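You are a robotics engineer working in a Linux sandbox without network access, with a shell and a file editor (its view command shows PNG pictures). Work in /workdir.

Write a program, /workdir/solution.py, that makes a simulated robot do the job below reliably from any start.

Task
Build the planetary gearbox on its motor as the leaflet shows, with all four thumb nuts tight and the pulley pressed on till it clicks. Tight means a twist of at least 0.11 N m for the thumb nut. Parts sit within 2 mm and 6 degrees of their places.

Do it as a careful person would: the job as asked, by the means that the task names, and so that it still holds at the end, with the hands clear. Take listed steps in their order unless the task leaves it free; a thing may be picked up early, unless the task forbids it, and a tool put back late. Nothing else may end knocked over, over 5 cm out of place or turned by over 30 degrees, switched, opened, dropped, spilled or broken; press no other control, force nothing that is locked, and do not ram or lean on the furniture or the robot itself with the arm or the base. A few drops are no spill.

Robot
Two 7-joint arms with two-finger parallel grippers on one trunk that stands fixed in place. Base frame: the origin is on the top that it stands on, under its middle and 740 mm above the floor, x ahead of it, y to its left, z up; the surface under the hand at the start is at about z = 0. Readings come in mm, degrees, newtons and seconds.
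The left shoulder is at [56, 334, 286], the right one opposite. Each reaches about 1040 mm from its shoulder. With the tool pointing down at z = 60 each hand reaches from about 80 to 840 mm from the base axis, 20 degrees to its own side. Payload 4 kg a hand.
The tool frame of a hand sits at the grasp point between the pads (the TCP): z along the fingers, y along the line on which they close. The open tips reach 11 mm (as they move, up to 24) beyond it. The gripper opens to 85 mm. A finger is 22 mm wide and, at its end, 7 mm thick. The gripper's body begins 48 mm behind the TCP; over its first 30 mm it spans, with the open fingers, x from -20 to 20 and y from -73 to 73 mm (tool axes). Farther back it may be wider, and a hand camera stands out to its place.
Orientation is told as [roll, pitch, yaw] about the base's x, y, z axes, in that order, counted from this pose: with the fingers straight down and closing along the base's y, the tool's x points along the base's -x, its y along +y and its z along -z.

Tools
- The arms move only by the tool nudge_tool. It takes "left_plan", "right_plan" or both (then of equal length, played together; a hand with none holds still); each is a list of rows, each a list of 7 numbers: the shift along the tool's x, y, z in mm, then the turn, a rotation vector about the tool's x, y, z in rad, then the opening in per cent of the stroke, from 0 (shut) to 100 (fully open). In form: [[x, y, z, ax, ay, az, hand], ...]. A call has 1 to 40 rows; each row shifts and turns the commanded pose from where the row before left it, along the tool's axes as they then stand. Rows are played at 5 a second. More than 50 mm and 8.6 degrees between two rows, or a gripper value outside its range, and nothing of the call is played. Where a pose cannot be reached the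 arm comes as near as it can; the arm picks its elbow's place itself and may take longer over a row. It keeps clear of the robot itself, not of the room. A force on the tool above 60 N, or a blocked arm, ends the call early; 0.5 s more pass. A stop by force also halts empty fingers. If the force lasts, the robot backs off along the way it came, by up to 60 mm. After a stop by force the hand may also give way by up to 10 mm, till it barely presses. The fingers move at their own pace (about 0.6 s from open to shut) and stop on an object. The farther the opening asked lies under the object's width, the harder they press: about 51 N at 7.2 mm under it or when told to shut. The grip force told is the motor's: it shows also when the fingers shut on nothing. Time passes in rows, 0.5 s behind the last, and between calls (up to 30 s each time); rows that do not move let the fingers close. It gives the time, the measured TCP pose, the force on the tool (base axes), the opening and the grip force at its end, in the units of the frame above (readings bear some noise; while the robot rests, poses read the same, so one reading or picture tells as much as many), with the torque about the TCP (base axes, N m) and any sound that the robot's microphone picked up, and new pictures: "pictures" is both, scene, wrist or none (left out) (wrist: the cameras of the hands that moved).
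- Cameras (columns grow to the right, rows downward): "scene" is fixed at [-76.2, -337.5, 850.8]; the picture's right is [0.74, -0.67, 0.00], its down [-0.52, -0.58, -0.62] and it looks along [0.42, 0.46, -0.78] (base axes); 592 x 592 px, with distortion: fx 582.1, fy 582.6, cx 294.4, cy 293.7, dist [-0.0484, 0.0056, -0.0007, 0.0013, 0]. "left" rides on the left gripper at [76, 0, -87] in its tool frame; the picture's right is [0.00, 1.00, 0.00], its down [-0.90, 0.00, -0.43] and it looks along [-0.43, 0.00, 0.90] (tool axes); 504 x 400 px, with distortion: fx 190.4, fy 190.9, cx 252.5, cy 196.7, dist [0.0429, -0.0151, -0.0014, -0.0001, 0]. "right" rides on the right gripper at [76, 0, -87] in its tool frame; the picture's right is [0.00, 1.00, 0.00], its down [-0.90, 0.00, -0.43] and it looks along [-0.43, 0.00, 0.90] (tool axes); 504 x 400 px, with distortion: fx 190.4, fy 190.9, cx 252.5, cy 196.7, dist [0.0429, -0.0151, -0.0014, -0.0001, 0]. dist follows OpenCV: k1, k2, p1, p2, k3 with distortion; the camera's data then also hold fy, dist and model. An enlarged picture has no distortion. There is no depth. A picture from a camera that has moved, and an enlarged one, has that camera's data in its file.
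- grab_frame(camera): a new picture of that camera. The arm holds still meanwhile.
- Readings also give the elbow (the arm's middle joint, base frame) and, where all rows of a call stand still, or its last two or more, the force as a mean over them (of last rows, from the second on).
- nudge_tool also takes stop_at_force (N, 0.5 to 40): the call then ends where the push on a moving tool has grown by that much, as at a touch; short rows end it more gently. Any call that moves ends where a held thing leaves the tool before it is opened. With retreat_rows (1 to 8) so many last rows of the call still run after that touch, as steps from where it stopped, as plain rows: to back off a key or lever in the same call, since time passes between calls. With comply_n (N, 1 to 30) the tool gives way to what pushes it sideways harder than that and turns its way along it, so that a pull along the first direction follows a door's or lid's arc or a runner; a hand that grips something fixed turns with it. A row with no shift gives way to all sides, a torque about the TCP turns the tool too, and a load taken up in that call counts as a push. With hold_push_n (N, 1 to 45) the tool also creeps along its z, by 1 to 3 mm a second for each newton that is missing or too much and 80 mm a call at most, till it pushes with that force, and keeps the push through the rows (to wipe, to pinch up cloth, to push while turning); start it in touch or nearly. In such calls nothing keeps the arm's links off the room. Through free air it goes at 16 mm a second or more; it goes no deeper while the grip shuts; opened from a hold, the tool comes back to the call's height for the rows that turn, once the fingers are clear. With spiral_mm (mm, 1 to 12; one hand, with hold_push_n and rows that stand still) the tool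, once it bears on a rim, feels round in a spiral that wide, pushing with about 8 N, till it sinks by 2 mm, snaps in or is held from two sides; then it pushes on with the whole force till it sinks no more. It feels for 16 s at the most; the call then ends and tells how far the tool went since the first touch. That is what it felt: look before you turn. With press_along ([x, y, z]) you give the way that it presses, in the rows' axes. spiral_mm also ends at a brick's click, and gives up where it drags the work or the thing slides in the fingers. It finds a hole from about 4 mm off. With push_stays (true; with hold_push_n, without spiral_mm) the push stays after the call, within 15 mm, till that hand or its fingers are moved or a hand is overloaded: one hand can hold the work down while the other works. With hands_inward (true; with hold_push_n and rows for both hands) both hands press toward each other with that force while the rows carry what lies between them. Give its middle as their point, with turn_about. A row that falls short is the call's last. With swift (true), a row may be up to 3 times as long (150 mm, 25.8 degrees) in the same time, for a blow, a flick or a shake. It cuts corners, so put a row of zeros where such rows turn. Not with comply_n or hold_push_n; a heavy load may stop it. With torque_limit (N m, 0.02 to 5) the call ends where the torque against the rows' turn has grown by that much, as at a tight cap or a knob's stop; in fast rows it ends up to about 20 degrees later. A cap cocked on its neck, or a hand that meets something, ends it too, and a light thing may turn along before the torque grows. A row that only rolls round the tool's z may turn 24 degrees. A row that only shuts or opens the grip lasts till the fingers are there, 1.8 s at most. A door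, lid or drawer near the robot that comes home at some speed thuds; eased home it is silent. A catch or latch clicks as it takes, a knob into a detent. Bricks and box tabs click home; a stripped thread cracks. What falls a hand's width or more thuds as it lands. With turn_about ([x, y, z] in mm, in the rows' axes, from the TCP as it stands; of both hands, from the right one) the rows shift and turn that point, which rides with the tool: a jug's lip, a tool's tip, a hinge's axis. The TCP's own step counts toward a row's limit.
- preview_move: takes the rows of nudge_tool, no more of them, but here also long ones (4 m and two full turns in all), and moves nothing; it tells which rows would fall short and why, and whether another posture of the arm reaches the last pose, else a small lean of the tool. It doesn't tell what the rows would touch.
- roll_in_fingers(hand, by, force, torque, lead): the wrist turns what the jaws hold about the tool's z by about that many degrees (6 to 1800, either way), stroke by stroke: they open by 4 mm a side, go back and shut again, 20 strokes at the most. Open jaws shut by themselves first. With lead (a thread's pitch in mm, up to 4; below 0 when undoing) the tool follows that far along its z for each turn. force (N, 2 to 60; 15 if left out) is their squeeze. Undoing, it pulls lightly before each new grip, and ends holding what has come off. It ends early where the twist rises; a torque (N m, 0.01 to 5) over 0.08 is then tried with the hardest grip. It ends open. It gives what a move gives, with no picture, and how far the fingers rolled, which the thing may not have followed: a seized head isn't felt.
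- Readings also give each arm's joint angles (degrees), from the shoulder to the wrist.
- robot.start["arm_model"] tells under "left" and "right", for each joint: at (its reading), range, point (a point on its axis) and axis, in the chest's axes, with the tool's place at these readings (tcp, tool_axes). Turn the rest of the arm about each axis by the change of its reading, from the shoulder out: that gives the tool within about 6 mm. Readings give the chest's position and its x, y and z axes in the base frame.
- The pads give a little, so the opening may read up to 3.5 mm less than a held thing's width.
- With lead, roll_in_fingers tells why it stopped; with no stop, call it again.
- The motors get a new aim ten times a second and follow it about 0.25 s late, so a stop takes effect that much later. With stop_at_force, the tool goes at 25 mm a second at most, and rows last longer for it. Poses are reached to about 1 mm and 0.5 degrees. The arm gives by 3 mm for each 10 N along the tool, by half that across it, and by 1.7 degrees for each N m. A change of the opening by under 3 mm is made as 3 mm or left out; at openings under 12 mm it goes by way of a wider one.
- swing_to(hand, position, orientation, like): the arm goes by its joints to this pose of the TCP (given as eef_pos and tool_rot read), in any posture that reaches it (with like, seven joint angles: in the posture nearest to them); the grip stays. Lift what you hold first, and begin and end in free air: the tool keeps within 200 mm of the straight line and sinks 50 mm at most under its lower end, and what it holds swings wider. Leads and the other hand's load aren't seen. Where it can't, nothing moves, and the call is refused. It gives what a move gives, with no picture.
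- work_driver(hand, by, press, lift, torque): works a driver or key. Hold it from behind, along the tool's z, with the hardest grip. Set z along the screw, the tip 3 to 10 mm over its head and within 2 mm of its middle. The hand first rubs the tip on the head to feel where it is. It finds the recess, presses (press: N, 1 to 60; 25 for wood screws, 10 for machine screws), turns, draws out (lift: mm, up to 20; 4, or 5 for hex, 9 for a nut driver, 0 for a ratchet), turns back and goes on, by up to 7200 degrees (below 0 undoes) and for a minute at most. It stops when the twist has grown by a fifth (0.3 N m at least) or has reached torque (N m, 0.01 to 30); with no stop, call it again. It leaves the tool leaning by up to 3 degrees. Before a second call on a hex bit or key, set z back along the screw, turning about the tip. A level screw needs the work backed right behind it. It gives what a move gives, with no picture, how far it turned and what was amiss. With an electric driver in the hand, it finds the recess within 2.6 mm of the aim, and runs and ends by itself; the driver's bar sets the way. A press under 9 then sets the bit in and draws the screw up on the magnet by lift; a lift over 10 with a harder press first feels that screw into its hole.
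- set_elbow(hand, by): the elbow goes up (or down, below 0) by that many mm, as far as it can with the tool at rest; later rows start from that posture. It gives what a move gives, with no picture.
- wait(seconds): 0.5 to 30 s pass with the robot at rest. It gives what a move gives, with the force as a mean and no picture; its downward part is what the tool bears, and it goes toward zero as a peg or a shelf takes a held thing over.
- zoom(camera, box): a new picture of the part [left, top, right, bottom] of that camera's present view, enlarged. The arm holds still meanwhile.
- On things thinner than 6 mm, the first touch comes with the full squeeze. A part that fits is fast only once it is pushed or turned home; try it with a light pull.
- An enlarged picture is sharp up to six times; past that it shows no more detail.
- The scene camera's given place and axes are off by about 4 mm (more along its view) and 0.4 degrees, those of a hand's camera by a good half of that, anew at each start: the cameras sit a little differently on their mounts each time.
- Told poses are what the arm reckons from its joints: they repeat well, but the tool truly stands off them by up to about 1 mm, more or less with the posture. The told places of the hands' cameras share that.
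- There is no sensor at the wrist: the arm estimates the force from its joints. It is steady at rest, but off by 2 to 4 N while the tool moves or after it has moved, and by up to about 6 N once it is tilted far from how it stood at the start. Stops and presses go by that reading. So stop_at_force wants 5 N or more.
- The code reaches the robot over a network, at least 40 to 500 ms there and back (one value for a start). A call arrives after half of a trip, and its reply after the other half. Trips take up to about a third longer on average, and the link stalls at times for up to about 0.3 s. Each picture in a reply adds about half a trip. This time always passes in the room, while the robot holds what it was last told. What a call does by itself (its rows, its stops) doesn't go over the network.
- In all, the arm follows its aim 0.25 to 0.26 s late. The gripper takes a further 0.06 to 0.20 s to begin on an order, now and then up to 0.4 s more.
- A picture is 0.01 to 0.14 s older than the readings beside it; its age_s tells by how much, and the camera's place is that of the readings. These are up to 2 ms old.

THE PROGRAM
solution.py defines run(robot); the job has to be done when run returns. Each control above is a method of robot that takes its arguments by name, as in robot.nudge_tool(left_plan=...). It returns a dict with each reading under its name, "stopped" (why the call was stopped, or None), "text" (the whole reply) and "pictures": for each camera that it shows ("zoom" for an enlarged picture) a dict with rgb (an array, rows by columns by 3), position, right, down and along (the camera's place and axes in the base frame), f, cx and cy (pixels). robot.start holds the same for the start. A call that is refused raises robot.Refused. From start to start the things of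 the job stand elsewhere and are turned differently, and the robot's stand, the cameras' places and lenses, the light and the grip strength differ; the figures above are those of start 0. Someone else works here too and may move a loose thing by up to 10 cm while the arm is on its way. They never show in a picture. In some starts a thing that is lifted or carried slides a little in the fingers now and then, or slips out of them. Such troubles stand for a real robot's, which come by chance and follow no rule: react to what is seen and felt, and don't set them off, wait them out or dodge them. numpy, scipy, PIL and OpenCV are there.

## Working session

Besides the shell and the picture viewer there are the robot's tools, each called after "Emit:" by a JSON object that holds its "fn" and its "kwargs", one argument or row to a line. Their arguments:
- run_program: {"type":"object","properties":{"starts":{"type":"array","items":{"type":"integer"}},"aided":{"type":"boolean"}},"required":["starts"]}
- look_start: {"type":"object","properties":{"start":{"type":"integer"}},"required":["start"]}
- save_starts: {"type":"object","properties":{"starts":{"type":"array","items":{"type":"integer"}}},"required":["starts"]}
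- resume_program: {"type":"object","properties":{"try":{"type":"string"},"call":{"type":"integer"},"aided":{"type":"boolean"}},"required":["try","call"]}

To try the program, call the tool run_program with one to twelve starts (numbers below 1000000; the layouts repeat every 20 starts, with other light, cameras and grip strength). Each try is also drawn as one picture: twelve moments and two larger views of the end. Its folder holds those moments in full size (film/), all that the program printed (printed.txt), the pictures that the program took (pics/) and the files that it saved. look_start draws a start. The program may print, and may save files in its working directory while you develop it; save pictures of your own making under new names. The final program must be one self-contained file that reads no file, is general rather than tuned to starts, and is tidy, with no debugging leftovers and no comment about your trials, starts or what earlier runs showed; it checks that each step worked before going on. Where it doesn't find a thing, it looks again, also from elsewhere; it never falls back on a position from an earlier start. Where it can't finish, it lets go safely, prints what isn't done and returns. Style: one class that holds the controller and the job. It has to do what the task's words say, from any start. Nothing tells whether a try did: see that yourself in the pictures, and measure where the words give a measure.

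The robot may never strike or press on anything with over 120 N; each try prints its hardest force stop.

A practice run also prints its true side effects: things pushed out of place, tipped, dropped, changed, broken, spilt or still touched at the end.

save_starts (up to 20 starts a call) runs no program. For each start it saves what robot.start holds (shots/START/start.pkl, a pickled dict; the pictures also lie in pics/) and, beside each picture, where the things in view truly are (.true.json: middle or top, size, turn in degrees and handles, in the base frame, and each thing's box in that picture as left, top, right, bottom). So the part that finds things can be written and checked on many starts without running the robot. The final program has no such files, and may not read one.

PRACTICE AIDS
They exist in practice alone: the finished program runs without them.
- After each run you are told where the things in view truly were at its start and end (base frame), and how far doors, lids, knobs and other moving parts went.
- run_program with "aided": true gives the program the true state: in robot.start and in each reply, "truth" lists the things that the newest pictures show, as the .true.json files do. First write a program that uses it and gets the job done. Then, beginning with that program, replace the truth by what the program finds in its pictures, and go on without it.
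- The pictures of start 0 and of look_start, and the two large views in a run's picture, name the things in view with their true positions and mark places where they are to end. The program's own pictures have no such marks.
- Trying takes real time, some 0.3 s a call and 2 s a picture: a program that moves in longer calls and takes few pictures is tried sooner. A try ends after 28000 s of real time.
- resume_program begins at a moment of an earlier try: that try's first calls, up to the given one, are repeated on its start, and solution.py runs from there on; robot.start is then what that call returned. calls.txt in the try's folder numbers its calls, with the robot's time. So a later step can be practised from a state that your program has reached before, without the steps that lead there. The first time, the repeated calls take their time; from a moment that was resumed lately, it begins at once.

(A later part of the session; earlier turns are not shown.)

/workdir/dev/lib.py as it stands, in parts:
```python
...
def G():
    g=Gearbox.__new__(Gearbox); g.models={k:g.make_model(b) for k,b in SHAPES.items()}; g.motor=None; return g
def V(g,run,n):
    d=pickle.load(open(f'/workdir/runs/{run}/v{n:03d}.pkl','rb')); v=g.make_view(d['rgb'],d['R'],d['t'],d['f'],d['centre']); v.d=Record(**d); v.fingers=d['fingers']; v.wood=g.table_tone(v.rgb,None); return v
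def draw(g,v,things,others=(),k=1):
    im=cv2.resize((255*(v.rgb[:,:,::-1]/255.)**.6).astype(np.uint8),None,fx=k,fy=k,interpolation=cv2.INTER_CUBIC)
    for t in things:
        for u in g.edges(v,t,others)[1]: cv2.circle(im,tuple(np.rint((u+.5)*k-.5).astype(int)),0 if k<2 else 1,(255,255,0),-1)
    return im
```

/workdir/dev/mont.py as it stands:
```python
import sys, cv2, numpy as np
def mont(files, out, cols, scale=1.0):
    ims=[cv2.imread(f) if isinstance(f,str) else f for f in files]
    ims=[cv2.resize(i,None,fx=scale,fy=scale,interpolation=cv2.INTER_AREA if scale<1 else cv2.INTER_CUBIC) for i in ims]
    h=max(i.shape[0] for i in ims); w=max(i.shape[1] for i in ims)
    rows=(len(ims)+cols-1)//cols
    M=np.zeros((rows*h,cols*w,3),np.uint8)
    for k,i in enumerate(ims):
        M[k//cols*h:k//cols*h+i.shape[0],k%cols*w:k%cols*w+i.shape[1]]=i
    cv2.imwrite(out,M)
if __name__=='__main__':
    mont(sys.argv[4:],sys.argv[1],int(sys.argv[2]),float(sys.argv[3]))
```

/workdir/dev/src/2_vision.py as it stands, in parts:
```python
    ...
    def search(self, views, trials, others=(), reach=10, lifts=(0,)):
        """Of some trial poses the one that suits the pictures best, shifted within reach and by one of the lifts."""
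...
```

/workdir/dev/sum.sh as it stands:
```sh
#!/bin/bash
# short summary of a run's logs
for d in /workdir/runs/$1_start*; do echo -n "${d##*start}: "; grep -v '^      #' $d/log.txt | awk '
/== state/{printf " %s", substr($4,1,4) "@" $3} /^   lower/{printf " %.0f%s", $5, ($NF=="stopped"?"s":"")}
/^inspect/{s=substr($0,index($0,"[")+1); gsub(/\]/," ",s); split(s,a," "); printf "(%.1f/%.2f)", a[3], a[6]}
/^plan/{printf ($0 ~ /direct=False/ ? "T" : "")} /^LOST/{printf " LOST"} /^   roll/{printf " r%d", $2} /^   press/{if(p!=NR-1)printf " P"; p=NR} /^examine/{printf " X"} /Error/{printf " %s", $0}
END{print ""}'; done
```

Emit:
{"fn": "run_program", "kwargs": {
  "starts": [6,13,16,17,18,19],
  "aided": true
}}

```text
start 6: the program ran to its end; ended at 644 s after 336 calls; force stops 0; side effects: none; picture: runs/029_start6/film.png
truly, at the start (base frame, mm): sun gear middle [360.0, -275.0, 9.0], turned -85.0 degrees; planet carrier middle [187.0, 44.0, 14.0], turned -100.0 degrees; ring gear middle [261.0, -108.0, 9.0], turned 91.0 degrees; planet gear middle [320.0, -61.0, 9.0], turned 80.0 degrees; planet gear middle [240.0, -205.0, 9.0], turned 152.0 degrees; planet gear middle [397.0, 108.0, 9.0], turned 41.0 degrees; output plate middle [209.0, 168.0, 17.0], turned -98.0 degrees; gearbox cover middle [238.0, -402.0, 12.0], turned -40.0 degrees; output bearing middle [310.0, -315.0, 15.0], turned -90.0 degrees; thumb nut middle [432.0, -255.0, 7.0], turned -140.0 degrees; thumb nut middle [373.0, -441.0, 7.0], turned -123.0 degrees; thumb nut middle [314.0, 0.0, 7.0], turned -171.0 degrees; thumb nut middle [159.0, -269.0, 7.0], turned 102.0 degrees; leaflet middle [610.0, -136.0, 133.0], turned -88.0 degrees; spacer middle [430.0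, -760.0, 9.0], turned -90.0 degrees; pinion middle [240.0, -715.0, 4.0], turned -90.0 degrees
truly, at the end (base frame, mm): sun gear middle [320.0, -190.0, 65.0], turned -28.0 degrees; planet carrier middle [320.0, -190.0, 64.0], turned 150.0 degrees; ring gear middle [320.0, -190.0, 59.0], turned 91.0 degrees; planet gear middle [336.0, -190.0, 65.0], turned 64.0 degrees; planet gear middle [313.0, -176.0, 65.0], turned 157.0 degrees; planet gear middle [312.0, -204.0, 65.0], turned -147.0 degrees; output plate middle [321.0, -190.0, 90.0], turned -90.0 degrees; gearbox cover middle [83.0, -35.0, 12.0], turned 71.0 degrees; output bearing middle [310.0, -315.0, 15.0], turned -90.0 degrees; thumb nut middle [432.0, -255.0, 7.0], turned -140.0 degrees; thumb nut middle [373.0, -441.0, 7.0], turned -123.0 degrees; thumb nut middle [314.0, 0.0, 7.0], turned -171.0 degrees; thumb nut middle [159.0, -269.0, 7.0], turned 102.0 degrees; belt pulley middle [124.0, -447.0, 9.0], turned -150.0 degrees
RuntimeError: the cover cannot be taken

start 13: the program ran to its end; ended at 1574 s after 528 calls; force stops 0; side effects: none; picture: runs/029_start13/film.png
truly, at the start (base frame, mm): sun gear middle [383.0, 267.0, 9.0], turned -134.0 degrees; planet carrier middle [300.0, 252.0, 14.0], turned 168.0 degrees; ring gear middle [331.0, 118.0, 9.0], turned 85.0 degrees; planet gear middle [201.0, -10.0, 9.0], turned 106.0 degrees; planet gear middle [150.0, 122.0, 9.0], turned -64.0 degrees; planet gear middle [140.0, -23.0, 9.0], turned 9.0 degrees; output plate middle [199.0, 181.0, 17.0], turned -101.0 degrees; gearbox cover middle [165.0, -159.0, 12.0], turned 109.0 degrees; output bearing middle [310.0, -115.0, 15.0], turned -90.0 degrees;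 thumb nut middle [310.0, -249.0, 7.0], turned 126.0 degrees; thumb nut middle [363.0, -133.0, 7.0], turned -38.0 degrees; thumb nut middle [460.0, -146.0, 7.0], turned -133.0 degrees; thumb nut middle [251.0, -151.0, 7.0], turned -135.0 degrees; belt pulley middle [242.0, 67.0, 9.0], turned -9.0 degrees; leaflet middle [606.0, -22.0, 133.0], turned -89.0 degrees
truly, at the end (base frame, mm): sun gear middle [320.0, 10.0, 65.0], turned -148.0 degrees; planet carrier middle [320.0, 10.0, 64.0], turned 149.0 degrees; ring gear middle [320.0, 10.0, 59.0], turned 90.0 degrees; planet gear middle [312.0, 24.0, 65.0], turned 156.0 degrees; planet gear middle [312.0, -4.0, 65.0], turned -58.0 degrees; output plate middle [320.0, 10.0, 90.0], turned -91.0 degrees; gearbox cover middle [320.0, 10.0, 78.0], turned 90.0 degrees; output bearing middle [320.0, 10.0, 87.0], turned -77.0 degrees; thumb nut middle [344.0, -14.0, 96.0], turned 44.0 degrees; thumb nut middle [296.0, -14.0, 96.0], turned -109.0 degrees; thumb nut middle [296.0, 34.0, 96.0], turned -160.0 degrees; thumb nut middle [344.0, 34.0, 96.0], turned 172.0 degrees; belt pulley middle [320.0, 10.0, 100.0], turned -9.0 degrees

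start 16: the program ran to its end; ended at 415 s after 178 calls; force stops 0; side effects: none; picture: runs/029_start16/film.png
truly, at the start (base frame, mm): sun gear middle [123.0, -132.0, 9.0], turned 74.0 degrees; planet carrier middle [407.0, 286.0, 14.0], turned 171.0 degrees; ring gear middle [221.0, 409.0, 9.0], turned 52.0 degrees; planet gear middle [209.0, -25.0, 9.0], turned 111.0 degrees; planet gear middle [108.0, 179.0, 9.0], turned -156.0 degrees; planet gear middle [432.0, 102.0, 9.0], turned 29.0 degrees; output plate middle [301.0, 227.0, 17.0], turned 137.0 degrees; gearbox cover middle [348.0, 16.0, 12.0], turned 77.0 degrees; output bearing middle [138.0, -18.0, 15.0], turned -135.0 degrees; thumb nut middle [288.0, -87.0, 7.0], turned 36.0 degrees; thumb nut middle [86.0, -198.0, 7.0], turned 68.0 degrees; thumb nut middle [195.0, 281.0, 7.0], turned -16.0 degrees; thumb nut middle [226.0, -144.0, 7.0], turned -74.0 degrees; belt pulley middle [15.0, -169.0, 9.0], turned 77.0 degrees; leaflet middle [437.0, -141.0, 133.0], turned -135.0 degrees
truly, at the end (base frame, mm): sun gear middle [233.0, 63.0, 65.0], turned 156.0 degrees; planet carrier middle [234.0, 64.0, 64.0], turned 101.0 degrees; ring gear middle [221.0, 409.0, 9.0], turned 52.0 degrees; planet gear middle [209.0, -25.0, 9.0], turned 111.0 degrees; planet gear middle [108.0, 179.0, 9.0], turned -156.0 degrees; planet gear middle [432.0, 102.0, 9.0], turned 29.0 degrees; output plate middle [301.0, 227.0, 17.0], turned 137.0 degrees; gearbox cover middle [348.0, 16.0, 12.0], turned 77.0 degrees; output bearing middle [138.0, -18.0, 15.0], turned -135.0 degrees; thumb nut middle [288.0, -87.0, 7.0], turned 36.0 degrees; thumb nut middle [86.0, -198.0, 7.0], turned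 68.0 degrees; thumb nut middle [195.0, 281.0, 7.0], turned -16.0 degrees; thumb nut middle [226.0, -144.0, 7.0], turned -74.0 degrees; belt pulley middle [15.0, -169.0, 9.0], turned 77.0 degrees; leaflet middle [437.0, -141.0, 133.0], turned -135.0 degrees
RuntimeError: the carrier cannot be taken

start 17: the program ran to its end; ended at 1617 s after 514 calls; force stops 0; side effects: none; picture: runs/029_start17/film.png
truly, at the start (base frame, mm): sun gear middle [411.0, 281.0, 9.0], turned -80.0 degrees; planet carrier middle [251.0, 371.0, 14.0], turned -114.0 degrees; ring gear middle [362.0, 4.0, 9.0], turned -88.0 degrees; planet gear middle [318.0, 90.0, 9.0], turned -136.0 degrees; planet gear middle [158.0, 70.0, 9.0], turned -6.0 degrees; planet gear middle [368.0, 134.0, 9.0], turned -58.0 degrees; output plate middle [244.0, 128.0, 17.0], turned 170.0 degrees; gearbox cover middle [247.0, -269.0, 12.0], turned -154.0 degrees; output bearing middle [260.0, -115.0, 15.0], turned -90.0 degrees; thumb nut middle [325.0, -70.0, 7.0], turned 30.0 degrees; thumb nut middle [355.0, -223.0, 7.0], turned 122.0 degrees; thumb nut middle [72.0, -184.0, 7.0], turned 171.0 degrees; thumb nut middle [167.0, -11.0, 7.0], turned -91.0 degrees; belt pulley middle [255.0, -182.0, 9.0], turned -38.0 degrees; leaflet middle [551.0, -97.0, 133.0], turned -91.0 degrees
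truly, at the end (base frame, mm): sun gear middle [270.0, 10.0, 65.0], turned -122.0 degrees; planet carrier middle [270.0, 10.0, 64.0], turned 149.0 degrees; ring gear middle [270.0, 10.0, 58.0], turned 180.0 degrees; planet gear middle [286.0, 9.0, 65.0], turned -170.0 degrees; planet gear middle [262.0, 24.0, 65.0], turned 43.0 degrees; planet gear middle [261.0, -4.0, 65.0], turned -167.0 degrees; output plate middle [270.0, 10.0, 90.0], turned 149.0 degrees; gearbox cover middle [270.0, 10.0, 78.0], turned 180.0 degrees; output bearing middle [270.0, 10.0, 87.0], turned -83.0 degrees; thumb nut middle [246.0, -14.0, 96.0], turned -20.0 degrees; thumb nut middle [294.0, 34.0, 96.0], turned 135.0 degrees; thumb nut middle [246.0, 34.0, 96.0], turned -125.0 degrees; thumb nut middle [294.0, -14.0, 96.0], turned -47.0 degrees; belt pulley middle [270.0, 10.0, 100.0], turned -48.0 degrees

start 18: the program ran to its end; ended at 1582 s after 537 calls; force stops 0; side effects: none; picture: runs/029_start18/film.png
truly, at the start (base frame, mm): sun gear middle [152.0, 216.0, 9.0], turned -150.0 degrees; planet carrier middle [236.0, 54.0, 14.0], turned 102.0 degrees; ring gear middle [225.0, 216.0, 9.0], turned -82.0 degrees; planet gear middle [369.0, 142.0, 9.0], turned 32.0 degrees; planet gear middle [408.0, 227.0, 9.0], turned 95.0 degrees; planet gear middle [376.0, 185.0, 9.0], turned -25.0 degrees; output plate middle [97.0, 82.0, 17.0], turned 124.0 degrees; gearbox cover middle [342.0, -192.0, 12.0], turned 87.0 degrees; output bearing middle [260.0, -165.0, 15.0], turned -90.0 degrees; thumb nut middle [348.0, -77.0, 7.0], turned -155.0 degrees; thumb nut middle [341.0, 32.0, 7.0], turned -90.0 degrees; thumb nut middle [82.0, -191.0, 7.0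], turned -35.0 degrees; belt pulley middle [137.0, -39.0, 9.0], turned 11.0 degrees; leaflet middle [559.0, -40.0, 133.0], turned -90.0 degrees
truly, at the end (base frame, mm): planet carrier middle [270.0, -40.0, 64.0], turned 150.0 degrees; ring gear middle [270.0, -40.0, 59.0], turned 180.0 degrees; planet gear middle [286.0, -40.0, 65.0], turned 98.0 degrees; planet gear middle [262.0, -26.0, 65.0], turned 68.0 degrees; planet gear middle [262.0, -53.0, 65.0], turned -141.0 degrees; gearbox cover middle [270.0, -40.0, 78.0], turned 90.0 degrees; output bearing middle [270.0, -40.0, 87.0], turned -85.0 degrees; thumb nut middle [246.0, -64.0, 96.0], turned 156.0 degrees; thumb nut middle [294.0, -16.0, 96.0], turned -116.0 degrees; thumb nut middle [246.0, -16.0, 96.0], turned 16.0 degrees; thumb nut middle [294.0, -64.0, 96.0], turned 110.0 degrees; belt pulley middle [270.0, -40.0, 100.0], turned 166.0 degrees

start 19: the program ran to its end; ended at 1680 s after 502 calls; force stops 0; side effects: none; picture: runs/029_start19/film.png
truly, at the start (base frame, mm): sun gear middle [368.0, -77.0, 9.0], turned -102.0 degrees; planet carrier middle [185.0, 19.0, 14.0], turned -179.0 degrees; ring gear middle [406.0, 45.0, 9.0], turned 173.0 degrees; planet gear middle [318.0, 310.0, 9.0], turned 178.0 degrees; planet gear middle [165.0, -134.0, 9.0], turned 19.0 degrees; planet gear middle [470.0, 215.0, 9.0], turned -145.0 degrees; output plate middle [395.0, 210.0, 17.0], turned 122.0 degrees; gearbox cover middle [297.0, -331.0, 12.0], turned -10.0 degrees; output bearing middle [310.0, -115.0, 15.0], turned -90.0 degrees; thumb nut middle [283.0, -214.0, 7.0], turned 21.0 degrees; thumb nut middle [211.0, -169.0, 7.0], turned 100.0 degrees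; thumb nut middle [406.0, -238.0, 7.0], turned 99.0 degrees; thumb nut middle [242.0, -46.0, 7.0], turned 19.0 degrees; belt pulley middle [312.0, 109.0, 9.0], turned -23.0 degrees; leaflet middle [608.0, -14.0, 133.0], turned -91.0 degrees
truly, at the end (base frame, mm): sun gear middle [320.0, 10.0, 65.0], turned -120.0 degrees; planet carrier middle [320.0, 10.0, 64.0], turned 150.0 degrees; ring gear middle [320.0, 10.0, 58.0], turned -90.0 degrees; planet gear middle [312.0, 24.0, 65.0], turned 136.0 degrees; planet gear middle [336.0, 10.0, 65.0], turned 45.0 degrees; planet gear middle [312.0, -4.0, 65.0], turned 74.0 degrees; output plate middle [320.0, 10.0, 90.0], turned 30.0 degrees; gearbox cover middle [320.0, 10.0, 78.0], turned 0.0 degrees; output bearing middle [320.0, 10.0, 87.0], turned -76.0 degrees; thumb nut middle [344.0, -14.0, 96.0], turned -156.0 degrees; thumb nut middle [296.0, -14.0, 96.0], turned -85.0 degrees; thumb nut middle [344.0, 34.0, 96.0], turned 126.0 degrees; thumb nut middle [296.0, 34.0, 96.0], turned 31.0 degrees; belt pulley middle [320.0, 10.0, 100.0], turned -63.0 degrees
```

```bash
cd /workdir/dev; ./sum.sh 029; grep -v '^      #' ../runs/029_start6/log.txt | sed -n '/state.*cover/,$p' | cut -c1-260 | head -70
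```

```text
13:  sun@46 56(1.1/0.72) carr@72T 50(0.6/0.77) ring@113 50(0.2/0.65) plan@140T 69 64s 56(1.2/0.61) plan@187 69 56(0.2/0.67) plan@214 69 56(1.1/0.64) plat@241T 73(0.5/0.79) cove@284T 67(-0.3/0.69) bear@325 101(19.4/0.71) P(1.0/0.82) nut@362 95s r880 r900 r373 r2(1.0/0.80) nut@394 95 r900 r900 r335 r2(1.4/0.83) nut@423 95 r940 r900 r321 r60 r2(0.9/0.79) nut@456 95s r930 r900 r328 r11 r0(1.5/0.84) pull@489 104s 93(1.8/0.75) P(0.6/0.80) end@528
16:  sun@49 71s 65s(0.1/0.73) P(1.3/0.66) carr@88 63s 61s 60s(9.6/0.32) X X XT     raise RuntimeError(f"the {goal.kind} cannot be taken") RuntimeError: the carrier cannot be taken end@178
17:  sun@46 56(0.5/0.65) carr@72T 50s(-0.4/0.72) ring@113 50(0.0/0.66) plan@137 77s 72 72 72 72 73s 72 70 64s 56(1.2/0.67) plan@180 68 56(-0.5/0.61) plan@207 69 56(1.3/0.64) plat@234 73(0.5/0.81) cove@262T 67(-0.3/0.75) bear@303 100(18.0/0.78) P(1.0/0.77) nut@340 95 r930 r900 r321 r19 r11(1.0/0.75) nut@373 95s r930 r900 r343 r90 r1(1.4/0.67) nut@406 95s r950 r900 r296 r30 r22(0.7/0.73) nut@442 95 r940 r900 r321 r36 r2(1.4/0.78) pull@475 105s 92(2.0/0.75) P(0.5/0.79) end@514
18:  sun@46T 56(1.1/0.74) carr@90 50(-0.0/0.78) ring@113T 50(0.4/0.62) plan@155 69 56(1.0/0.75) plan@182 73 68 56(0.4/0.71) plan@211 69 56(0.6/0.79) plat@238T 73(0.3/0.71) cove@284 67(0.0/0.69) bear@307 103 102(20.9/0.77) P(1.0/0.87) nut@350 95 r890 r900 r361 r2(1.1/0.82) nut@379 95s r900 r900 r329 r1(1.4/0.82) nut@408T 95s r970 r900 r297 r90 r1(1.4/0.74) nut@462 95s r930 r900 r328 r10 r2(1.6/0.88) pull@498 105s 93(2.3/0.85) P(1.2/0.86) end@537
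19:  sun@46 56(1.0/0.66) carr@69 50(-0.2/0.76) ring@92 50(0.2/0.66) plan@116 69 56(1.1/0.72) plan@146 69 56(-0.1/0.68) plan@173 69 56(1.0/0.75) plat@200 73(-0.1/0.77) cove@225T XT 67(-0.6/0.73) bear@290 100(19.4/0.66) P(1.2/0.71) nut@327 95s r930 r900 r322 r2(1.3/0.73) nut@356 96s r890 r900 r367 r17 r0(1.3/0.77) nut@392 95 r940 r900 r329 r90 r1(1.0/0.71) nut@425 96s r930 r900 r398 r90 r2(0.9/0.84) pull@458 105s 105s 93(1.7/0.69) P(0.7/0.69) end@502
6:  sun@49 56(0.3/0.71) carr@72 50s(0.2/0.75) ring@95 LOST X 50(0.1/0.67) plan@146 LOST X 76s 77s 69 65s 57s(0.7/0.72) plan@210T 69 56(0.8/0.73) plan@255 69 57(0.2/0.74) plat@282 73(0.1/0.82) cove@307T LOST XT     raise RuntimeError(f"the {goal.kind} cannot be taken") RuntimeError: the cover cannot be taken end@336
== state 307 cover
plan cover [ 240.35 -400.15   -0.18] namespace(hand='right', turned=np.int64(270), tilt=-21, offset=0, direct=False, tight=np.float64(0.061709725685553905), cost=np.float64(6.561709725685554))
check cover [ 238.08 -401.73   -0.26] 50.38 0.75 0.93
      true cover [238.0, -402.0, 12.0] yaw -40.00 tilt 0 [0.0, 23.0]
check cover [ 237.95 -401.35   -0.39] 50.47 0.87 0.95
      true cover [238.0, -402.0, 12.0] yaw -40.00 tilt 0 [0.0, 23.0]
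take cover off [-0.13  0.16  0.72]
grip 60.00 37.30
hold cover moved [-0.94 -0.05  0.17] tilt 0.12 spin -0.06 0.90 | free [-0.91 -0.05  0.13] 0.12 0.90
      true in hand [ 0.38  0.44 -0.16] tilt 0 yaw -0.41 w 60.00
LOST cover [220.2 -73.8 130.1]
traces [(array([ 84., -35.]), 0.37)]
examine cover [ 83.84 -34.67  11.78] found [ 84.04 -34.66  11.73] 0.40 71.43 0.46 0.39 [328, 332, 336]
      true cover [83.0, -35.0, 12.0] yaw 71.00 tilt 180 [0.0, 23.0]
plan cover [ 84.12 -34.66   0.23] namespace(hand='right', turned=np.int64(270), tilt=-42, offset=0, direct=False, tight=np.float64(244.49729597058746), cost=np.float64(252.49729597058746))
sweep None
Traceback (most recent call last):
  File "solution.py", line 1569, in run
    try: main(g)
         ~~~~^^^
  File "solution.py", line 1572, in main
    def main(g): g.build(); g.withdraw()
                 ~~~~~~~^^
  File "solution.py", line 1456, in build
    self.add(name, number)
    ~~~~~~~~^^^^^^^^^^^^^^
  File "solution.py", line 1565, in add
    s.save(name); return super().add(name,*a,**k)
                         ~~~~~~~~~~~^^^^^^^^^^^^^
  File "solution.py", line 1434, in add
    self.place(goal)
    ~~~~~~~~~~^^^^^^
  File "solution.py", line 1381, in place
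    plan = self.fetch(goal)
  File "solution.py", line 1239, in fetch
    raise RuntimeError(f"the {goal.kind} cannot be taken")
RuntimeError: the cover cannot be taken

== state 336 end
```

```bash
cd /workdir/dev; grep -v '^      #' ../runs/029_start16/log.txt | sed -n '/state.*carrier/,$p' | cut -c1-260 | head -70
```

```text
== state 88 carrier
plan carrier [405.34 286.81  -0.04] namespace(hand='left', turned=np.int64(0), tilt=0, offset=0, direct=True, tight=np.float64(0.0019445820577818343), cost=np.float64(0.0019445820577818343))
check carrier [407.3  285.07  -0.03] 20.48 0.72 0.73
      true carrier [407.0, 286.0, 14.0] yaw 171.00 tilt 0 [0.0, 28.0]
check carrier [406.94 284.97  -0.02] 20.45 0.77 0.65
      true carrier [407.0, 286.0, 14.0] yaw 171.00 tilt 0 [0.0, 28.0]
take carrier off [-0.28  0.07 -0.1 ]
grip 42.80 34.60
hold carrier moved [-0.6  -0.16  0.04] tilt 0.17 spin 0.03 0.71 | free [-0.72 -0.15  0.15] 0.25 0.69
      true in hand [ 0.6  -0.1   0.04] tilt 0 yaw 0.52 w 42.80
hold carrier moved [ 0.13 -0.12 -0.05] tilt 0.08 spin -0.07 0.72 | free [ 0.23 -0.12 -0.17] 0.08 0.71
      true in hand [ 0.26 -0.57 -0.  ] tilt 0 yaw 0.09 w 42.80
   line [ 0.39 -0.23 -0.37] [-0.02 -0.12 -0.09]
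   lower (0, 0, 0) 63.13 [-0.6, 1.4, 2.7] stopped
   line [-0.18 -0.07 -0.  ] [-0.02 -0.12 -0.09]
   lower (0.8, 0, 1) 60.83 [0.1, 2.8, 2.0] stopped
   line [ 0.85 -0.6  -0.1 ] [-0.01 -0.12  0.01]
   lower (-0.8, 0, -1) 60.23 [0.9, 0.4, 1.6] stopped
   fits [(49.4, 0.21), (58.0, 0.31), (57.2, 0.29), (59.6, 0.32), (63.2, 0.23)]
      true carrier [238.0, 59.0, 74.0] yaw 101.00 tilt 27 [48.0, 100.0]
inspect carrier [0.58 0.2  9.57] 0.59 1.65 0.32 False
examine carrier [233.52  66.37  79.85] found [237.28  61.6   77.62] 11.49 62.92 0.28 0.17 [120, 124, 128]
      true carrier [238.0, 59.0, 74.0] yaw 101.00 tilt 27 [48.0, 100.0]
plan carrier [234.55  62.17  63.9 ] namespace(hand='left', turned=np.int64(155), tilt=0, offset=0, direct=True, tight=np.float64(0.48808597606337845), cost=np.float64(1.145633322264938))
check carrier [233.07  62.3   63.89] 61.22 0.25 0.65
      true carrier [238.0, 59.0, 74.0] yaw 101.00 tilt 27 [48.0, 100.0]
check carrier [234.18  61.58  63.88] 69.35 0.22 0.59
      true carrier [238.0, 59.0, 74.0] yaw 101.00 tilt 27 [48.0, 100.0]
take carrier off [-0.31  0.43  0.11]
grip 36.40 0.00
examine carrier [233.52  66.37  79.85] found [239.13  63.66  67.78] 1.39 -150.13 0.23 0.13 [144, 148, 152]
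      true carrier [234.0, 64.0, 64.0] yaw 101.00 tilt 0 [50.0, 78.0]
traces [(array([225.,  71.]), 0.03)]
traces [(array([225.,  54.]), 0.27)]
      true carrier [234.0, 64.0, 64.0] yaw 101.00 tilt 0 [50.0, 78.0]
traces [(array([220.,  72.]), 0.12)]
      true carrier [234.0, 64.0, 64.0] yaw 101.00 tilt 0 [50.0, 78.0]
examine carrier [265.2   34.41   9.85] found [235.63  62.53  39.87] 171.01 17.19 0.36 0.19 [170, 174, 178]
      true carrier [234.0, 64.0, 64.0] yaw 101.00 tilt 0 [50.0, 78.0]
plan carrier [233.49  63.01  53.7 ] namespace(hand='right', turned=np.int64(300), tilt=-35, offset=0, direct=False, tight=np.float64(87.30118089963938), cost=np.float64(107.67127795235234))
Traceback (most recent call last):
  File "solution.py", line 1569, in run
    try: main(g)
         ~~~~^^^
  File "solution.py", line 1572, in main
    def main(g): g.build(); g.withdraw()
                 ~~~~~~~^^
  File "solution.py", line 1456, in build
    self.add(name, number)
    ~~~~~~~~^^^^^^^^^^^^^^
  File "solution.py", line 1565, in add
    s.save(name); return super().add(name,*a,**k)
                         ~~~~~~~~~~~^^^^^^^^^^^^^
  File "solution.py", line 1434, in add
    self.place(goal)
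    ~~~~~~~~~~^^^^^^
  File "solution.py", line 1381, in place
    plan = self.fetch(goal)
  File "solution.py", line 1239, in fetch
    raise RuntimeError(f"the {goal.kind} cannot be taken")
RuntimeError: the carrier cannot be taken

== state 178 end
```

```bash
cd /workdir/dev; sed -n '1,/state.*carrier/p' ../runs/029_start16/log.txt | grep -v '^      #' | cut -c1-300; sed -n '/state.*carrier/,$p' ../runs/029_start16/log.txt | grep '^      #' | sed -n '10,24p' | cut -c1-250
```

```text
found plate[300, 229]0.90 cover[347, 18]0.79 nut[288, -84]0.94 nut[227, -140]0.91 carrier[405, 287]0.75 planet[430, 97]0.64 bearing[139, -15]0.66 planet[210, -30]0.61 planet[109, 180]0.61 nut[87, -200]0.83 pulley[17, -172]0.85 nut[195, 282]0.77 ring[221, 408]0.62 sun[124, -135]0.57
cal left [ 1.1  -2.91 -4.67] [-0.31  0.06  0.01] motor [233.7   63.22  -0.04] -45.00 res [[0.1, -0.1, 0.23, 0.71], [-0.07, 0.05, -0.2, 0.71], [0.09, -0.04, -0.04, 0.74], [0.07, 0.24, 0.27, 0.62]]
cal right [-0.55 -0.   -3.86] [-0.03 -0.13 -0.02] motor [233.58  63.2   -0.05] -44.91 res [[0.05, -0.07, -0.14, 0.75], [-0.1, 0.13, -0.11, 0.64], [0.05, -0.07, 0.18, 0.68], [-0.05, 0.03, 0.06, 0.68]]
== state 49 sun
plan sun [ 123.52 -134.84   -0.  ] namespace(hand='left', turned=np.int64(240), tilt=0, offset=0, direct=True, tight=np.float64(0.0113580874415498), cost=np.float64(0.5114290330163078))
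check sun [ 122.72 -132.02   -0.  ] 33.27 0.60 0.87
      true sun [123.0, -132.0, 9.0] yaw 74.00 tilt 0 [0.0, 17.0]
check sun [ 122.53 -131.94   -0.  ] -4.97 0.70 0.91
      true sun [123.0, -132.0, 9.0] yaw 74.00 tilt 0 [0.0, 17.0]
take sun off [-0.38  0.05  0.25]
grip 11.20 43.60
hold sun moved [-0.39 -0.1   0.02] tilt 0.12 spin 0.46 0.65 | free [-0.91  0.06  0.63] 0.83 0.65
      true in hand [-0.1  -0.17  0.68] tilt 0 yaw 8.51 w 11.20
hold sun moved [-0.04 -0.11  0.01] tilt 0.29 spin -0.58 0.69 | free [-0.34 -0.09  0.44] 0.41 0.69
      true in hand [ 0.64  0.17 -0.43] tilt 0 yaw 9.79 w 11.20
   line [ 0.36  0.13 -0.8 ] [-0.16  0.18 -0.29]
   lower (0, 0, 0) 71.00 [0.7, -0.5, 1.1] stopped
   line [-0.2  0.7  0.8] [-0.23  0.11 -0.29]
   lower (0.8, 0, 1) 65.40 [-0.1, -0.4, 3.3] stopped
   fits [(56.1, 0.73), (56.2, 0.72), (57.0, 0.71), (76.6, 0.15)]
      true sun [233.0, 64.0, 65.0] yaw 156.00 tilt 0 [56.0, 73.0]
inspect sun [-0.2   0.08  0.12] 0.83 1.78 0.73 False
   press 58.93 -1.10 None [-0.6 -0.5] [ 0.38 -0.32]
   press 56.03 12.50 None [-2.8  0.2] [ 0.38 -0.32]
   press 55.93 22.60 None [-2.   2.4] [ 0.28 -0.32]
   press 55.93 27.60 None [-2.6  3.3] [ 0.28 -0.32]
   fits [(57.3, 0.66), (57.5, 0.66), (58.1, 0.66), (77.9, 0.16)]
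      true sun [233.0, 64.0, 65.0] yaw 156.00 tilt 0 [56.0, 73.0]
inspect sun [-0.16 -0.08  1.29] 0.67 0.81 0.66 True
== state 88 carrier
      #101 t222 nudge l [407.0, 284.8, 190.3] [-0.1, 0.0, -159.4] F[0.2, 1.6, 2.3] w42.8/34 J[8, 14, 1, 114, 0, 52, -28]   
      #102 t225 swing l [233.2, 62.6, 189.8] [0.1, 0.0, 135.0] F[1.8, 0.9, -1.2] w42.8/34 J[56, 10, -1, 119, 0, 50, -12]   
      #103 t226 nudge l [234.0, 63.0, 135.0] [-0.2, 0.2, 135.1] F[1.7, 0.6, 0.8] w42.8/34 J[56, 17, -1, 124, 1, 39, -13]   
      #104 t228 nudge l [234.5, 62.6, 105.1] [-0.2, 0.2, 135.1] F[2.4, 2.1, 1.6] w42.8/34 J[56, 21, -1, 127, 1, 32, -13] {'stop_at_force': 12}  
      #106 t230 nudge l [234.2, 62.8, 96.7] [-0.2, 0.2, 135.1] F[2.9, 1.3, 2.4] w42.8/34 J[56, 22, -1, 127, 1, 31, -13] {'stop_at_force': 15}  
      #107 t233 nudge l [234.5, 62.3, 86.2] [-0.2, 0.1, 135.1] F[-0.6, 1.4, 2.7] w42.8/34 J[56, 24, -1, 128, 1, 29, -13] {'stop_at_force': 11} stopped in row 8 (left hand): the force on the tool changed by as much as was asked; the commanded pose now
      #108 t234 nudge l [234.2, 62.4, 88.7] [-0.2, 0.2, 135.1] F[0.1, 1.4, 0.7] w42.8/34 J[56, 23, -1, 128, 1, 29, -13] {'stop_at_force': 15}  
      #109 t235 nudge l [234.2, 62.4, 83.9] [-0.2, 0.1, 135.1] F[0.1, 2.8, 2.0] w42.8/34 J[56, 24, -1, 128, 1, 28, -13] {'stop_at_force': 11} stopped in row 6 (left hand): the force on the tool changed by as much as was asked; the commanded pose now 
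      #110 t236 nudge l [234.1, 63.0, 86.3] [-0.2, 0.2, 135.2] F[1.9, 1.2, 1.6] w42.8/34 J[56, 24, -1, 128, 1, 28, -13] {'stop_at_force': 15}  
      #111 t238 nudge l [234.0, 62.8, 83.3] [-0.2, 0.2, 135.1] F[0.9, 0.4, 1.6] w42.8/34 J[56, 24, -1, 128, 1, 28, -13] {'stop_at_force': 11} stopped in row 5 (left hand): the force on the tool changed by as much as was asked; the commanded pose now 
      #112 t240 nudge l [233.7, 63.8, 83.3] [-0.2, 0.2, 135.1] F[0.5, 1.0, 1.9] w48.8/0 J[56, 24, -1, 128, 1, 28, -13]   
      #113 t243 nudge l [233.7, 63.7, 150.4] [-0.2, 0.2, 135.1] F[0.8, -0.5, 0.9] w48.8/0 J[56, 15, -2, 123, 1, 42, -13] {'stop_at_force': 15}  
      #114 t245 nudge l [233.6, 63.5, 150.5] [-0.2, 0.2, 135.1] F[0.6, -0.4, 0.7] w70.8/0 J[56, 15, -2, 123, 1, 42, -13]   
      #116 t247 nudge l [232.9, 63.5, 191.5] [-0.2, 0.3, 135.1] F[0.5, -0.8, 0.8] w70.8/0 J[55, 10, -2, 119, 1, 50, -13]   
      #117 t248 nudge l [232.9, 63.5, 191.1] [-0.2, 0.2, 135.1] F[0.5, -0.9, 0.9] w85.2/0 J[55, 10, -2, 119, 1, 50, -13]   
```

```bash
cd /workdir/dev; sed -n '/state.*cover/,$p' ../runs/029_start6/log.txt | grep '^      #' | cut -c1-250 | head -20; cat lib.py; ls ../runs/029_start16/ | tr '\n' ' '
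```

```text
      #308 t588 nudge r [321.0, -190.2, 190.3] [0.1, -0.2, 160.8] F[-1.2, -0.2, -1.1] w70.0/0 J[25, 8, -3, 122, 0, 50, -48]   
      #309 t591 swing r [240.7, -400.4, 189.3] [-0.3, -21.1, 140.4] F[-0.8, 1.2, -0.2] w70.0/0 J[-25, 11, 4, 124, -5, 66, -8]   
      #310 t592 nudge r [240.9, -400.3, 189.4] [-0.2, -21.1, 140.5] F[-0.7, 1.2, -0.3] w70.0/0 J[-25, 11, 4, 124, -5, 66, -8]   
      #312 t594 nudge r [240.9, -400.3, 189.4] [-0.2, -21.1, 140.5] F[-0.7, 1.1, -0.3] w70.0/0 J[-25, 11, 4, 124, -5, 66, -8]   
      #313 t596 nudge r [238.5, -401.9, 59.7] [-0.2, -21.3, 140.5] F[-1.2, 1.0, 1.2] w70.0/0 J[-28, 30, 1, 133, -7, 38, -4] {'stop_at_force': None}  
      #315 t598 nudge r [238.5, -401.9, 49.9] [-0.2, -21.1, 140.5] F[-0.2, -0.2, 0.7] w70.0/0 J[-28, 32, 0, 134, -7, 35, -4] {'stop_at_force': None}  
      #316 t600 nudge r [238.0, -401.6, 22.0] [-0.2, -21.2, 140.5] F[-0.8, 0.3, 0.9] w70.0/0 J[-29, 37, 0, 134, -8, 30, -3] {'stop_at_force': 10}  
      #317 t602 nudge r [238.1, -401.6, 22.1] [-0.2, -21.2, 140.5] F[-0.5, 0.3, 0.8] w60.0/37 J[-29, 37, 0, 134, -8, 30, -3]   
      #318 t604 nudge r [238.8, -402.2, 42.8] [-0.2, -21.1, 140.5] F[0.1, 0.9, -2.4] w60.0/38 J[-28, 33, 0, 134, -8, 34, -3]   
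      #320 t607 nudge r [238.4, -401.9, 190.2] [-0.2, -21.1, 140.5] F[-1.0, 0.7, -2.9] w60.0/38 J[-27, 10, 2, 124, -5, 66, -8]   
      #321 t611 swing r [220.2, -73.9, 189.5] [0.1, -21.1, -119.9] F[1.8, 0.6, -0.2] w60.0/38 J[57, 23, -2, 105, 1, 73, 1]   
      #322 t613 nudge r [220.2, -73.8, 130.1] [0.2, -21.0, -119.9] F[0.4, 1.3, 0.1] w53.5/0 J[57, 29, -2, 109, 2, 63, 0]  stopped in row 3 (right hand): the held thing left the tool; the commanded pose is now the measured one thud
      #323 t615 nudge r [220.2, -74.3, 190.0] [0.2, -20.8, -119.9] F[0.1, 0.3, -0.5] w53.5/0 J[57, 23, -2, 105, 2, 73, 0]   
      #324 t616 nudge r [220.3, -74.2, 189.8] [0.2, -20.9, -119.9] F[0.1, 0.3, -0.3] w85.2/0 J[57, 23, -2, 105, 2, 73, 0]   
      #326 t624 swing r [154.7, 35.9, 189.6] [0.2, 0.0, -34.7] F[0.7, 0.7, -0.3] w85.2/0 J[72, 18, -4, 109, 2, 53, 68]   
      #327 t625 nudge r [155.2, 36.1, 150.0] [0.1, 0.0, -34.7] F[-0.5, 0.7, 0.9] w85.2/0 J[72, 21, -4, 113, 2, 46, 68]   
      #329 t626 nudge r [155.4, 35.4, 190.1] [0.3, 0.0, -34.7] F[-0.6, 1.0, -1.5] w85.2/0 J[73, 17, -3, 110, 1, 53, 69]   
      #330 t630 swing r [87.4, -96.7, 189.8] [0.2, -0.2, 25.2] F[-0.3, 2.0, 0.4] w85.2/0 J[74, 0, -9, 131, 0, 48, 122]   
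      #331 t631 nudge r [87.5, -96.5, 149.6] [-0.1, 0.0, 25.2] F[-1.9, 1.0, -0.3] w85.2/0 J[82, 5, -2, 136, 0, 39, 122]   
      #333 t633 nudge r [87.6, -96.5, 189.7] [0.0, -0.1, 25.2] F[-0.7, 1.3, -0.9] w85.2/0 J[81, 0, -2, 131, 0, 49, 122]   
import glob,time,sys,pickle
exec(''.join(open(f).read() for f in sorted(glob.glob('/workdir/dev/src/*.py'))))
from mont import mont
np.set_printoptions(precision=2,suppress=True,linewidth=200)
def G():
    g=Gearbox.__new__(Gearbox); g.models={k:g.make_model(b) for k,b in SHAPES.items()}; g.motor=None; return g
def V(g,run,n):
    d=pickle.load(open(f'/workdir/runs/{run}/v{n:03d}.pkl','rb')); v=g.make_view(d['rgb'],d['R'],d['t'],d['f'],d['centre']); v.d=Record(**d); v.fingers=d['fingers']; v.wood=g.table_tone(v.rgb,None); return v
def draw(g,v,things,others=(),k=1):
    im=cv2.resize((255*(v.rgb[:,:,::-1]/255.)**.6).astype(np.uint8),None,fx=k,fy=k,interpolation=cv2.INTER_CUBIC)
    for t in things:
        for u in g.edges(v,t,others)[1]: cv2.circle(im,tuple(np.rint((u+.5)*k-.5).astype(int)),0 if k<2 else 1,(255,255,0),-1)
    return im
calls.txt film film.png log.txt pics printed.txt solution.py state_178.pkl state_49.pkl state_88.pkl text.txt v009.jpg v009.pkl v010.jpg v010.pkl v011.jpg v011.pkl v012.jpg v012.pkl v017.jpg v017.pkl v018.jpg v018.pkl v019.jpg v019.pkl v020.jpg v020.pkl v025.jpg v025.pkl v028.jpg v028.pkl v031.jpg v031.pkl v034.jpg v034.pkl v040.jpg v040.pkl v043.jpg v043.pkl v046.jpg v046.pkl v049.jpg v049.pkl v056.jpg v056.pkl v059.jpg v059.pkl v064.jpg v064.pkl v069.jpg v069.pkl v077.jpg v077.pkl v088.jpg v088.pkl v092.jpg v092.pkl v095.jpg v095.pkl v100.jpg v100.pkl v105.jpg v105.pkl v115.jpg v115.pkl v120.jpg v120.pkl v124.jpg v124.pkl v128.jpg v128.pkl v132.jpg v132.pkl v135.jpg v135.pkl v144.jpg v144.pkl v148.jpg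 v148.pkl v152.jpg v152.pkl v153.jpg v153.pkl v156.jpg v156.pkl v157.jpg v157.pkl v158.jpg v158.pkl v159.jpg v159.pkl v164.jpg v164.pkl v165.jpg v165.pkl v166.jpg v166.pkl v167.jpg v167.pkl v170.jpg v170.pkl v174.jpg v174.pkl v178.jpg v178.pkl 
```

```bash
cd /workdir/runs; for f in 02*_start*/log.txt; do awk -v f=${f%/log.txt} '/held thing left|left the tool/{print f, $1, $3, $5,$6,$7, $8,$9,$10} /^LOST/{l=1; k=$2} l&&/^      true/{print "     ->", $0; l=0}' $f; done | cut -c1-150; grep -n "def line_up" -A14 ../dev/src_020/4_job.py
```

```text
020_start2 #175 nudge [310.3, 24.1, 113.1] [-0.3, -0.3, 140.8]
     ->       true planet [310.0, 23.0, 65.0] yaw -124.00 tilt 0 [56.0, 73.0]
020_start2 #189 nudge [306.5, 24.8, 105.7] [0.1, -0.1, -33.1]
     ->       true planet [310.0, 23.0, 65.0] yaw -119.00 tilt 0 [56.0, 73.0]
020_start3 #176 nudge [319.4, 15.7, 168.0] [0.0, 0.0, 122.0]
     ->       true planet [396.0, 146.0, 9.0] yaw -135.00 tilt 0 [0.0, 17.0]
020_start4 #162 nudge [395.0, 31.6, 62.5] [0.0, 0.0, 134.3]
     ->       true planet [143.0, 80.0, 9.0] yaw -89.00 tilt 0 [0.0, 17.0]
020_start4 #371 nudge [289.0, -140.9, 107.7] [0.0, 0.2, 114.9]
     ->       true nut [289.0, -140.0, 7.0] yaw 63.00 tilt 0 [0.0, 13.0]
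020_start6 #51 swing [339.1, -220.4, 190.3] [0.1, 0.0, 179.1]
     ->       true sun [317.0, -237.0, 12.0] yaw -150.00 tilt 90 [1.0, 23.0]
020_start9 #107 nudge [401.3, 315.6, 39.6] [0.0, -13.4, -150.0]
     ->       true ring [393.0, 309.0, 9.0] yaw 37.00 tilt 0 [0.0, 17.0]
027_start1 #312 swing [321.1, -11.8, 191.4] [0.0, -0.7, -130.1]
     ->       true in hand [ 0.62  0.04 -0.01] tilt 180 yaw 173.00 w 24.00
027_start11 #221 nudge [262.3, 73.7, 101.3] [-0.1, 0.0, 119.5]
027_start12 #341 nudge [270.7, -40.1, 124.5] [0.1, 0.0, 120.1]
027_start6 #263 swing [265.4, 119.3, 190.0] [0.2, -13.9, 134.4]
     ->       true plate [278.0, 107.0, 17.0] yaw -54.00 tilt 0 [0.0, 33.0]
027_start6 #450 nudge [372.1, -440.8, 148.6] [0.1, 0.2, 160.0]
     ->       true nut [395.0, -525.0, 7.0] yaw 137.00 tilt 180 [0.0, 13.0]
027_start6 #895 nudge [346.4, -233.0, 56.1] [-0.4, -14.0, 119.5]
029_start6 #108 nudge [260.5, -107.8, 184.4] [-0.1, -0.1, -178.8]
     ->       true ring [269.0, -105.0, 9.0] yaw 85.00 tilt 0 [0.0, 17.0]
029_start6 #161 swing [410.3, 7.7, 198.3] [0.2, 0.2, -136.6]
     ->       true planet [413.0, 84.0, 9.0] yaw -147.00 tilt 0 [0.0, 17.0]
029_start6 #322 nudge [220.2, -73.8, 130.1] [0.2, -21.0, -119.9]
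     ->       true cover [83.0, -35.0, 12.0] yaw 71.00 tilt 180 [0.0, 23.0]
177:    def line_up(self, hand, place, height):
178-        """Brings the held part upright to a height over its place."""
179-        want = self.carrying(Record(R=place.R, t=np.r_[place.t[:2], self.motor_for[hand].t[2] + height]))
180-        self.move(hand, want, step=3, stop_at_force=15)
181-        self.note("   line", self.tool(hand).t - want.t, np.degrees(Rotation.from_matrix(self.tool(hand).R @ want.R.T).as_rotvec()))
182-
183-    def bring(self, plan, goal):
184-        """Carries the held part over its goal; returns its place there."""
185-        hand, grip, period = plan.hand, GRIPS[goal.kind], KINDS[goal.kind].period or 2.5
186-        place = self.onto(self.motor_for[hand], goal)
187-        turns = np.arange(0, 360, period)
188-        seats = self.seat_costs(hand, goal, plan.offset)
189-        best = turns[seats[np.rint((plan.turned + turns) / 2.5).astype(int) % 144].argmin()]
190-        place.R = turn("z", best) @ place.R
191-        over = self.carrying(self.raised(place, grip.entry + 9 - goal.t[2]))
```

```bash
cd /workdir/dev; cat > t20.py <<'E'
import re,glob,sys,numpy as np
np.set_printoptions(precision=2,suppress=True,linewidth=200)
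rows=[]
for f in sorted(sum([glob.glob(f'/workdir/runs/{r}_start*/log.txt') for r in sys.argv[1:]],[])):
    L=open(f).read().splitlines(); kind=None; first=False
    pos=lambda l:np.array(eval(re.search(r'\[[^\]]*\]',l).group()))
    for i,l in enumerate(L):
        if l.startswith('== state'): kind=l.split()[3]
        if l.startswith('hold'): first=True
        if l.startswith('   line') and first and L[i+1].startswith('      #'):
            first=False
            e=np.array(re.search(r'\[([^\]]*)\]',l).group(1).split(),float)
            a,b=pos(L[i-1]),pos(L[i+1])
            rows.append((f.split('/')[3],kind,e[:2],e[:2]+(b-a)[:2],'stopped' in L[i+1]))
E1=np.array([r[2] for r in rows]);E2=np.array([r[3] for r in rows]);S=np.array([r[4] for r in rows])
print(len(rows),'line err rms',np.sqrt((E1**2).sum(1).mean()),'end err rms',np.sqrt((E2**2).sum(1).mean()),'diff rms',np.sqrt(((E2-E1)**2).sum(1).mean()),'slope',(E1*E2).sum()/(E1*E1).sum())
for k in dict.fromkeys(r[1] for r in rows):
    m=np.array([r[1]==k for r in rows]); print(k,m.sum(),'line',np.sqrt((E1[m]**2).sum(1).mean()).round(2),np.linalg.norm(E1[m],axis=1).max().round(2),'end',np.sqrt((E2[m]**2).sum(1).mean()).round(2),'diff',np.sqrt(((E2-E1)[m]**2).sum(1).mean()).round(2),'stops',S[m].sum())
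for run in dict.fromkeys(r[0] for r in rows):
    m=np.array([r[0]==run for r in rows]); print(run,E1[m].mean(0),E1[m].std(0),E2[m].mean(0),E2[m].std(0))
E
python t20.py 027 029
```

```text
177 line err rms 0.42238427359014113 end err rms 0.6624569061775817 diff rms 0.747009102267206 slope 0.1660095698628484
sun 14 line 0.37 0.59 end 0.65 diff 0.78 stops 1
carrier 14 line 0.42 0.93 end 0.52 diff 0.59 stops 6
ring 13 line 0.45 1.01 end 0.53 diff 0.56 stops 0
planet 40 line 0.48 0.89 end 0.79 diff 0.84 stops 14
plate 13 line 0.36 0.5 end 0.43 diff 0.47 stops 0
cover 12 line 0.39 0.74 end 0.44 diff 0.64 stops 2
bearing 12 line 0.44 0.69 end 0.86 diff 1.02 stops 2
nut 48 line 0.4 0.78 end 0.68 diff 0.78 stops 27
pulley 11 line 0.37 0.62 end 0.57 diff 0.6 stops 6
027_start1 [-0.01 -0.1 ] [0.3  0.24] [-0.03 -0.19] [0.29 0.4 ]
027_start11 [0.13 0.1 ] [0.14 0.24] [ 0.13 -0.04] [0.3 0.5]
027_start12 [-0.23  0.1 ] [0.27 0.3 ] [ 0.06 -0.09] [0.33 0.32]
027_start14 [-0.01 -0.11] [0.32 0.17] [0.24 0.49] [0.36 0.77]
027_start15 [ 0.1  -0.12] [0.25 0.37] [0.03 0.14] [0.32 0.28]
027_start5 [-0.04 -0.05] [0.25 0.29] [ 0.11 -0.32] [0.25 0.32]
027_start6 [ 0.15 -0.02] [0.23 0.3 ] [-0.55 -0.17] [0.63 0.58]
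027_start8 [ 0.01 -0.03] [0.3  0.32] [-0.18 -0.13] [0.26 0.58]
029_start13 [ 0.01 -0.07] [0.36 0.24] [0.31 0.21] [0.26 0.32]
029_start16 [ 0.38 -0.05] [0.02 0.18] [ 0.88 -0.75] [0.18 0.02]
029_start17 [0.1  0.11] [0.24 0.29] [-0.06  0.16] [0.23 0.47]
029_start18 [-0.17 -0.08] [0.39 0.26] [-0.07 -0.21] [0.27 0.4 ]
029_start19 [ 0.03 -0.02] [0.31 0.23] [0.22 0.17] [0.37 0.35]
029_start6 [-0.01 -0.12] [0.38 0.21] [-0.46 -0.14] [0.5 0.3]
```

```bash
cd /workdir/dev; cat mont.py; cat > t21.py <<'E'
from lib import *
g=G()
ims=[draw(g,V(g,'029_start6',n),[]) for n in (328,332,336)]+[draw(g,V(g,'029_start16',n),[]) for n in (115,124,148)]
cv2.imwrite('m.png',np.vstack([np.hstack([cv2.resize(i,(504,396)) for i in ims[k:k+3]]) for k in (0,3)]))
E
python t21.py
```

```text
import sys, cv2, numpy as np
def mont(files, out, cols, scale=1.0):
    ims=[cv2.imread(f) if isinstance(f,str) else f for f in files]
    ims=[cv2.resize(i,None,fx=scale,fy=scale,interpolation=cv2.INTER_AREA if scale<1 else cv2.INTER_CUBIC) for i in ims]
    h=max(i.shape[0] for i in ims); w=max(i.shape[1] for i in ims)
    rows=(len(ims)+cols-1)//cols
    M=np.zeros((rows*h,cols*w,3),np.uint8)
    for k,i in enumerate(ims):
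        M[k//cols*h:k//cols*h+i.shape[0],k%cols*w:k%cols*w+i.shape[1]]=i
    cv2.imwrite(out,M)
if __name__=='__main__':
    mont(sys.argv[4:],sys.argv[1],int(sys.argv[2]),float(sys.argv[3]))
```

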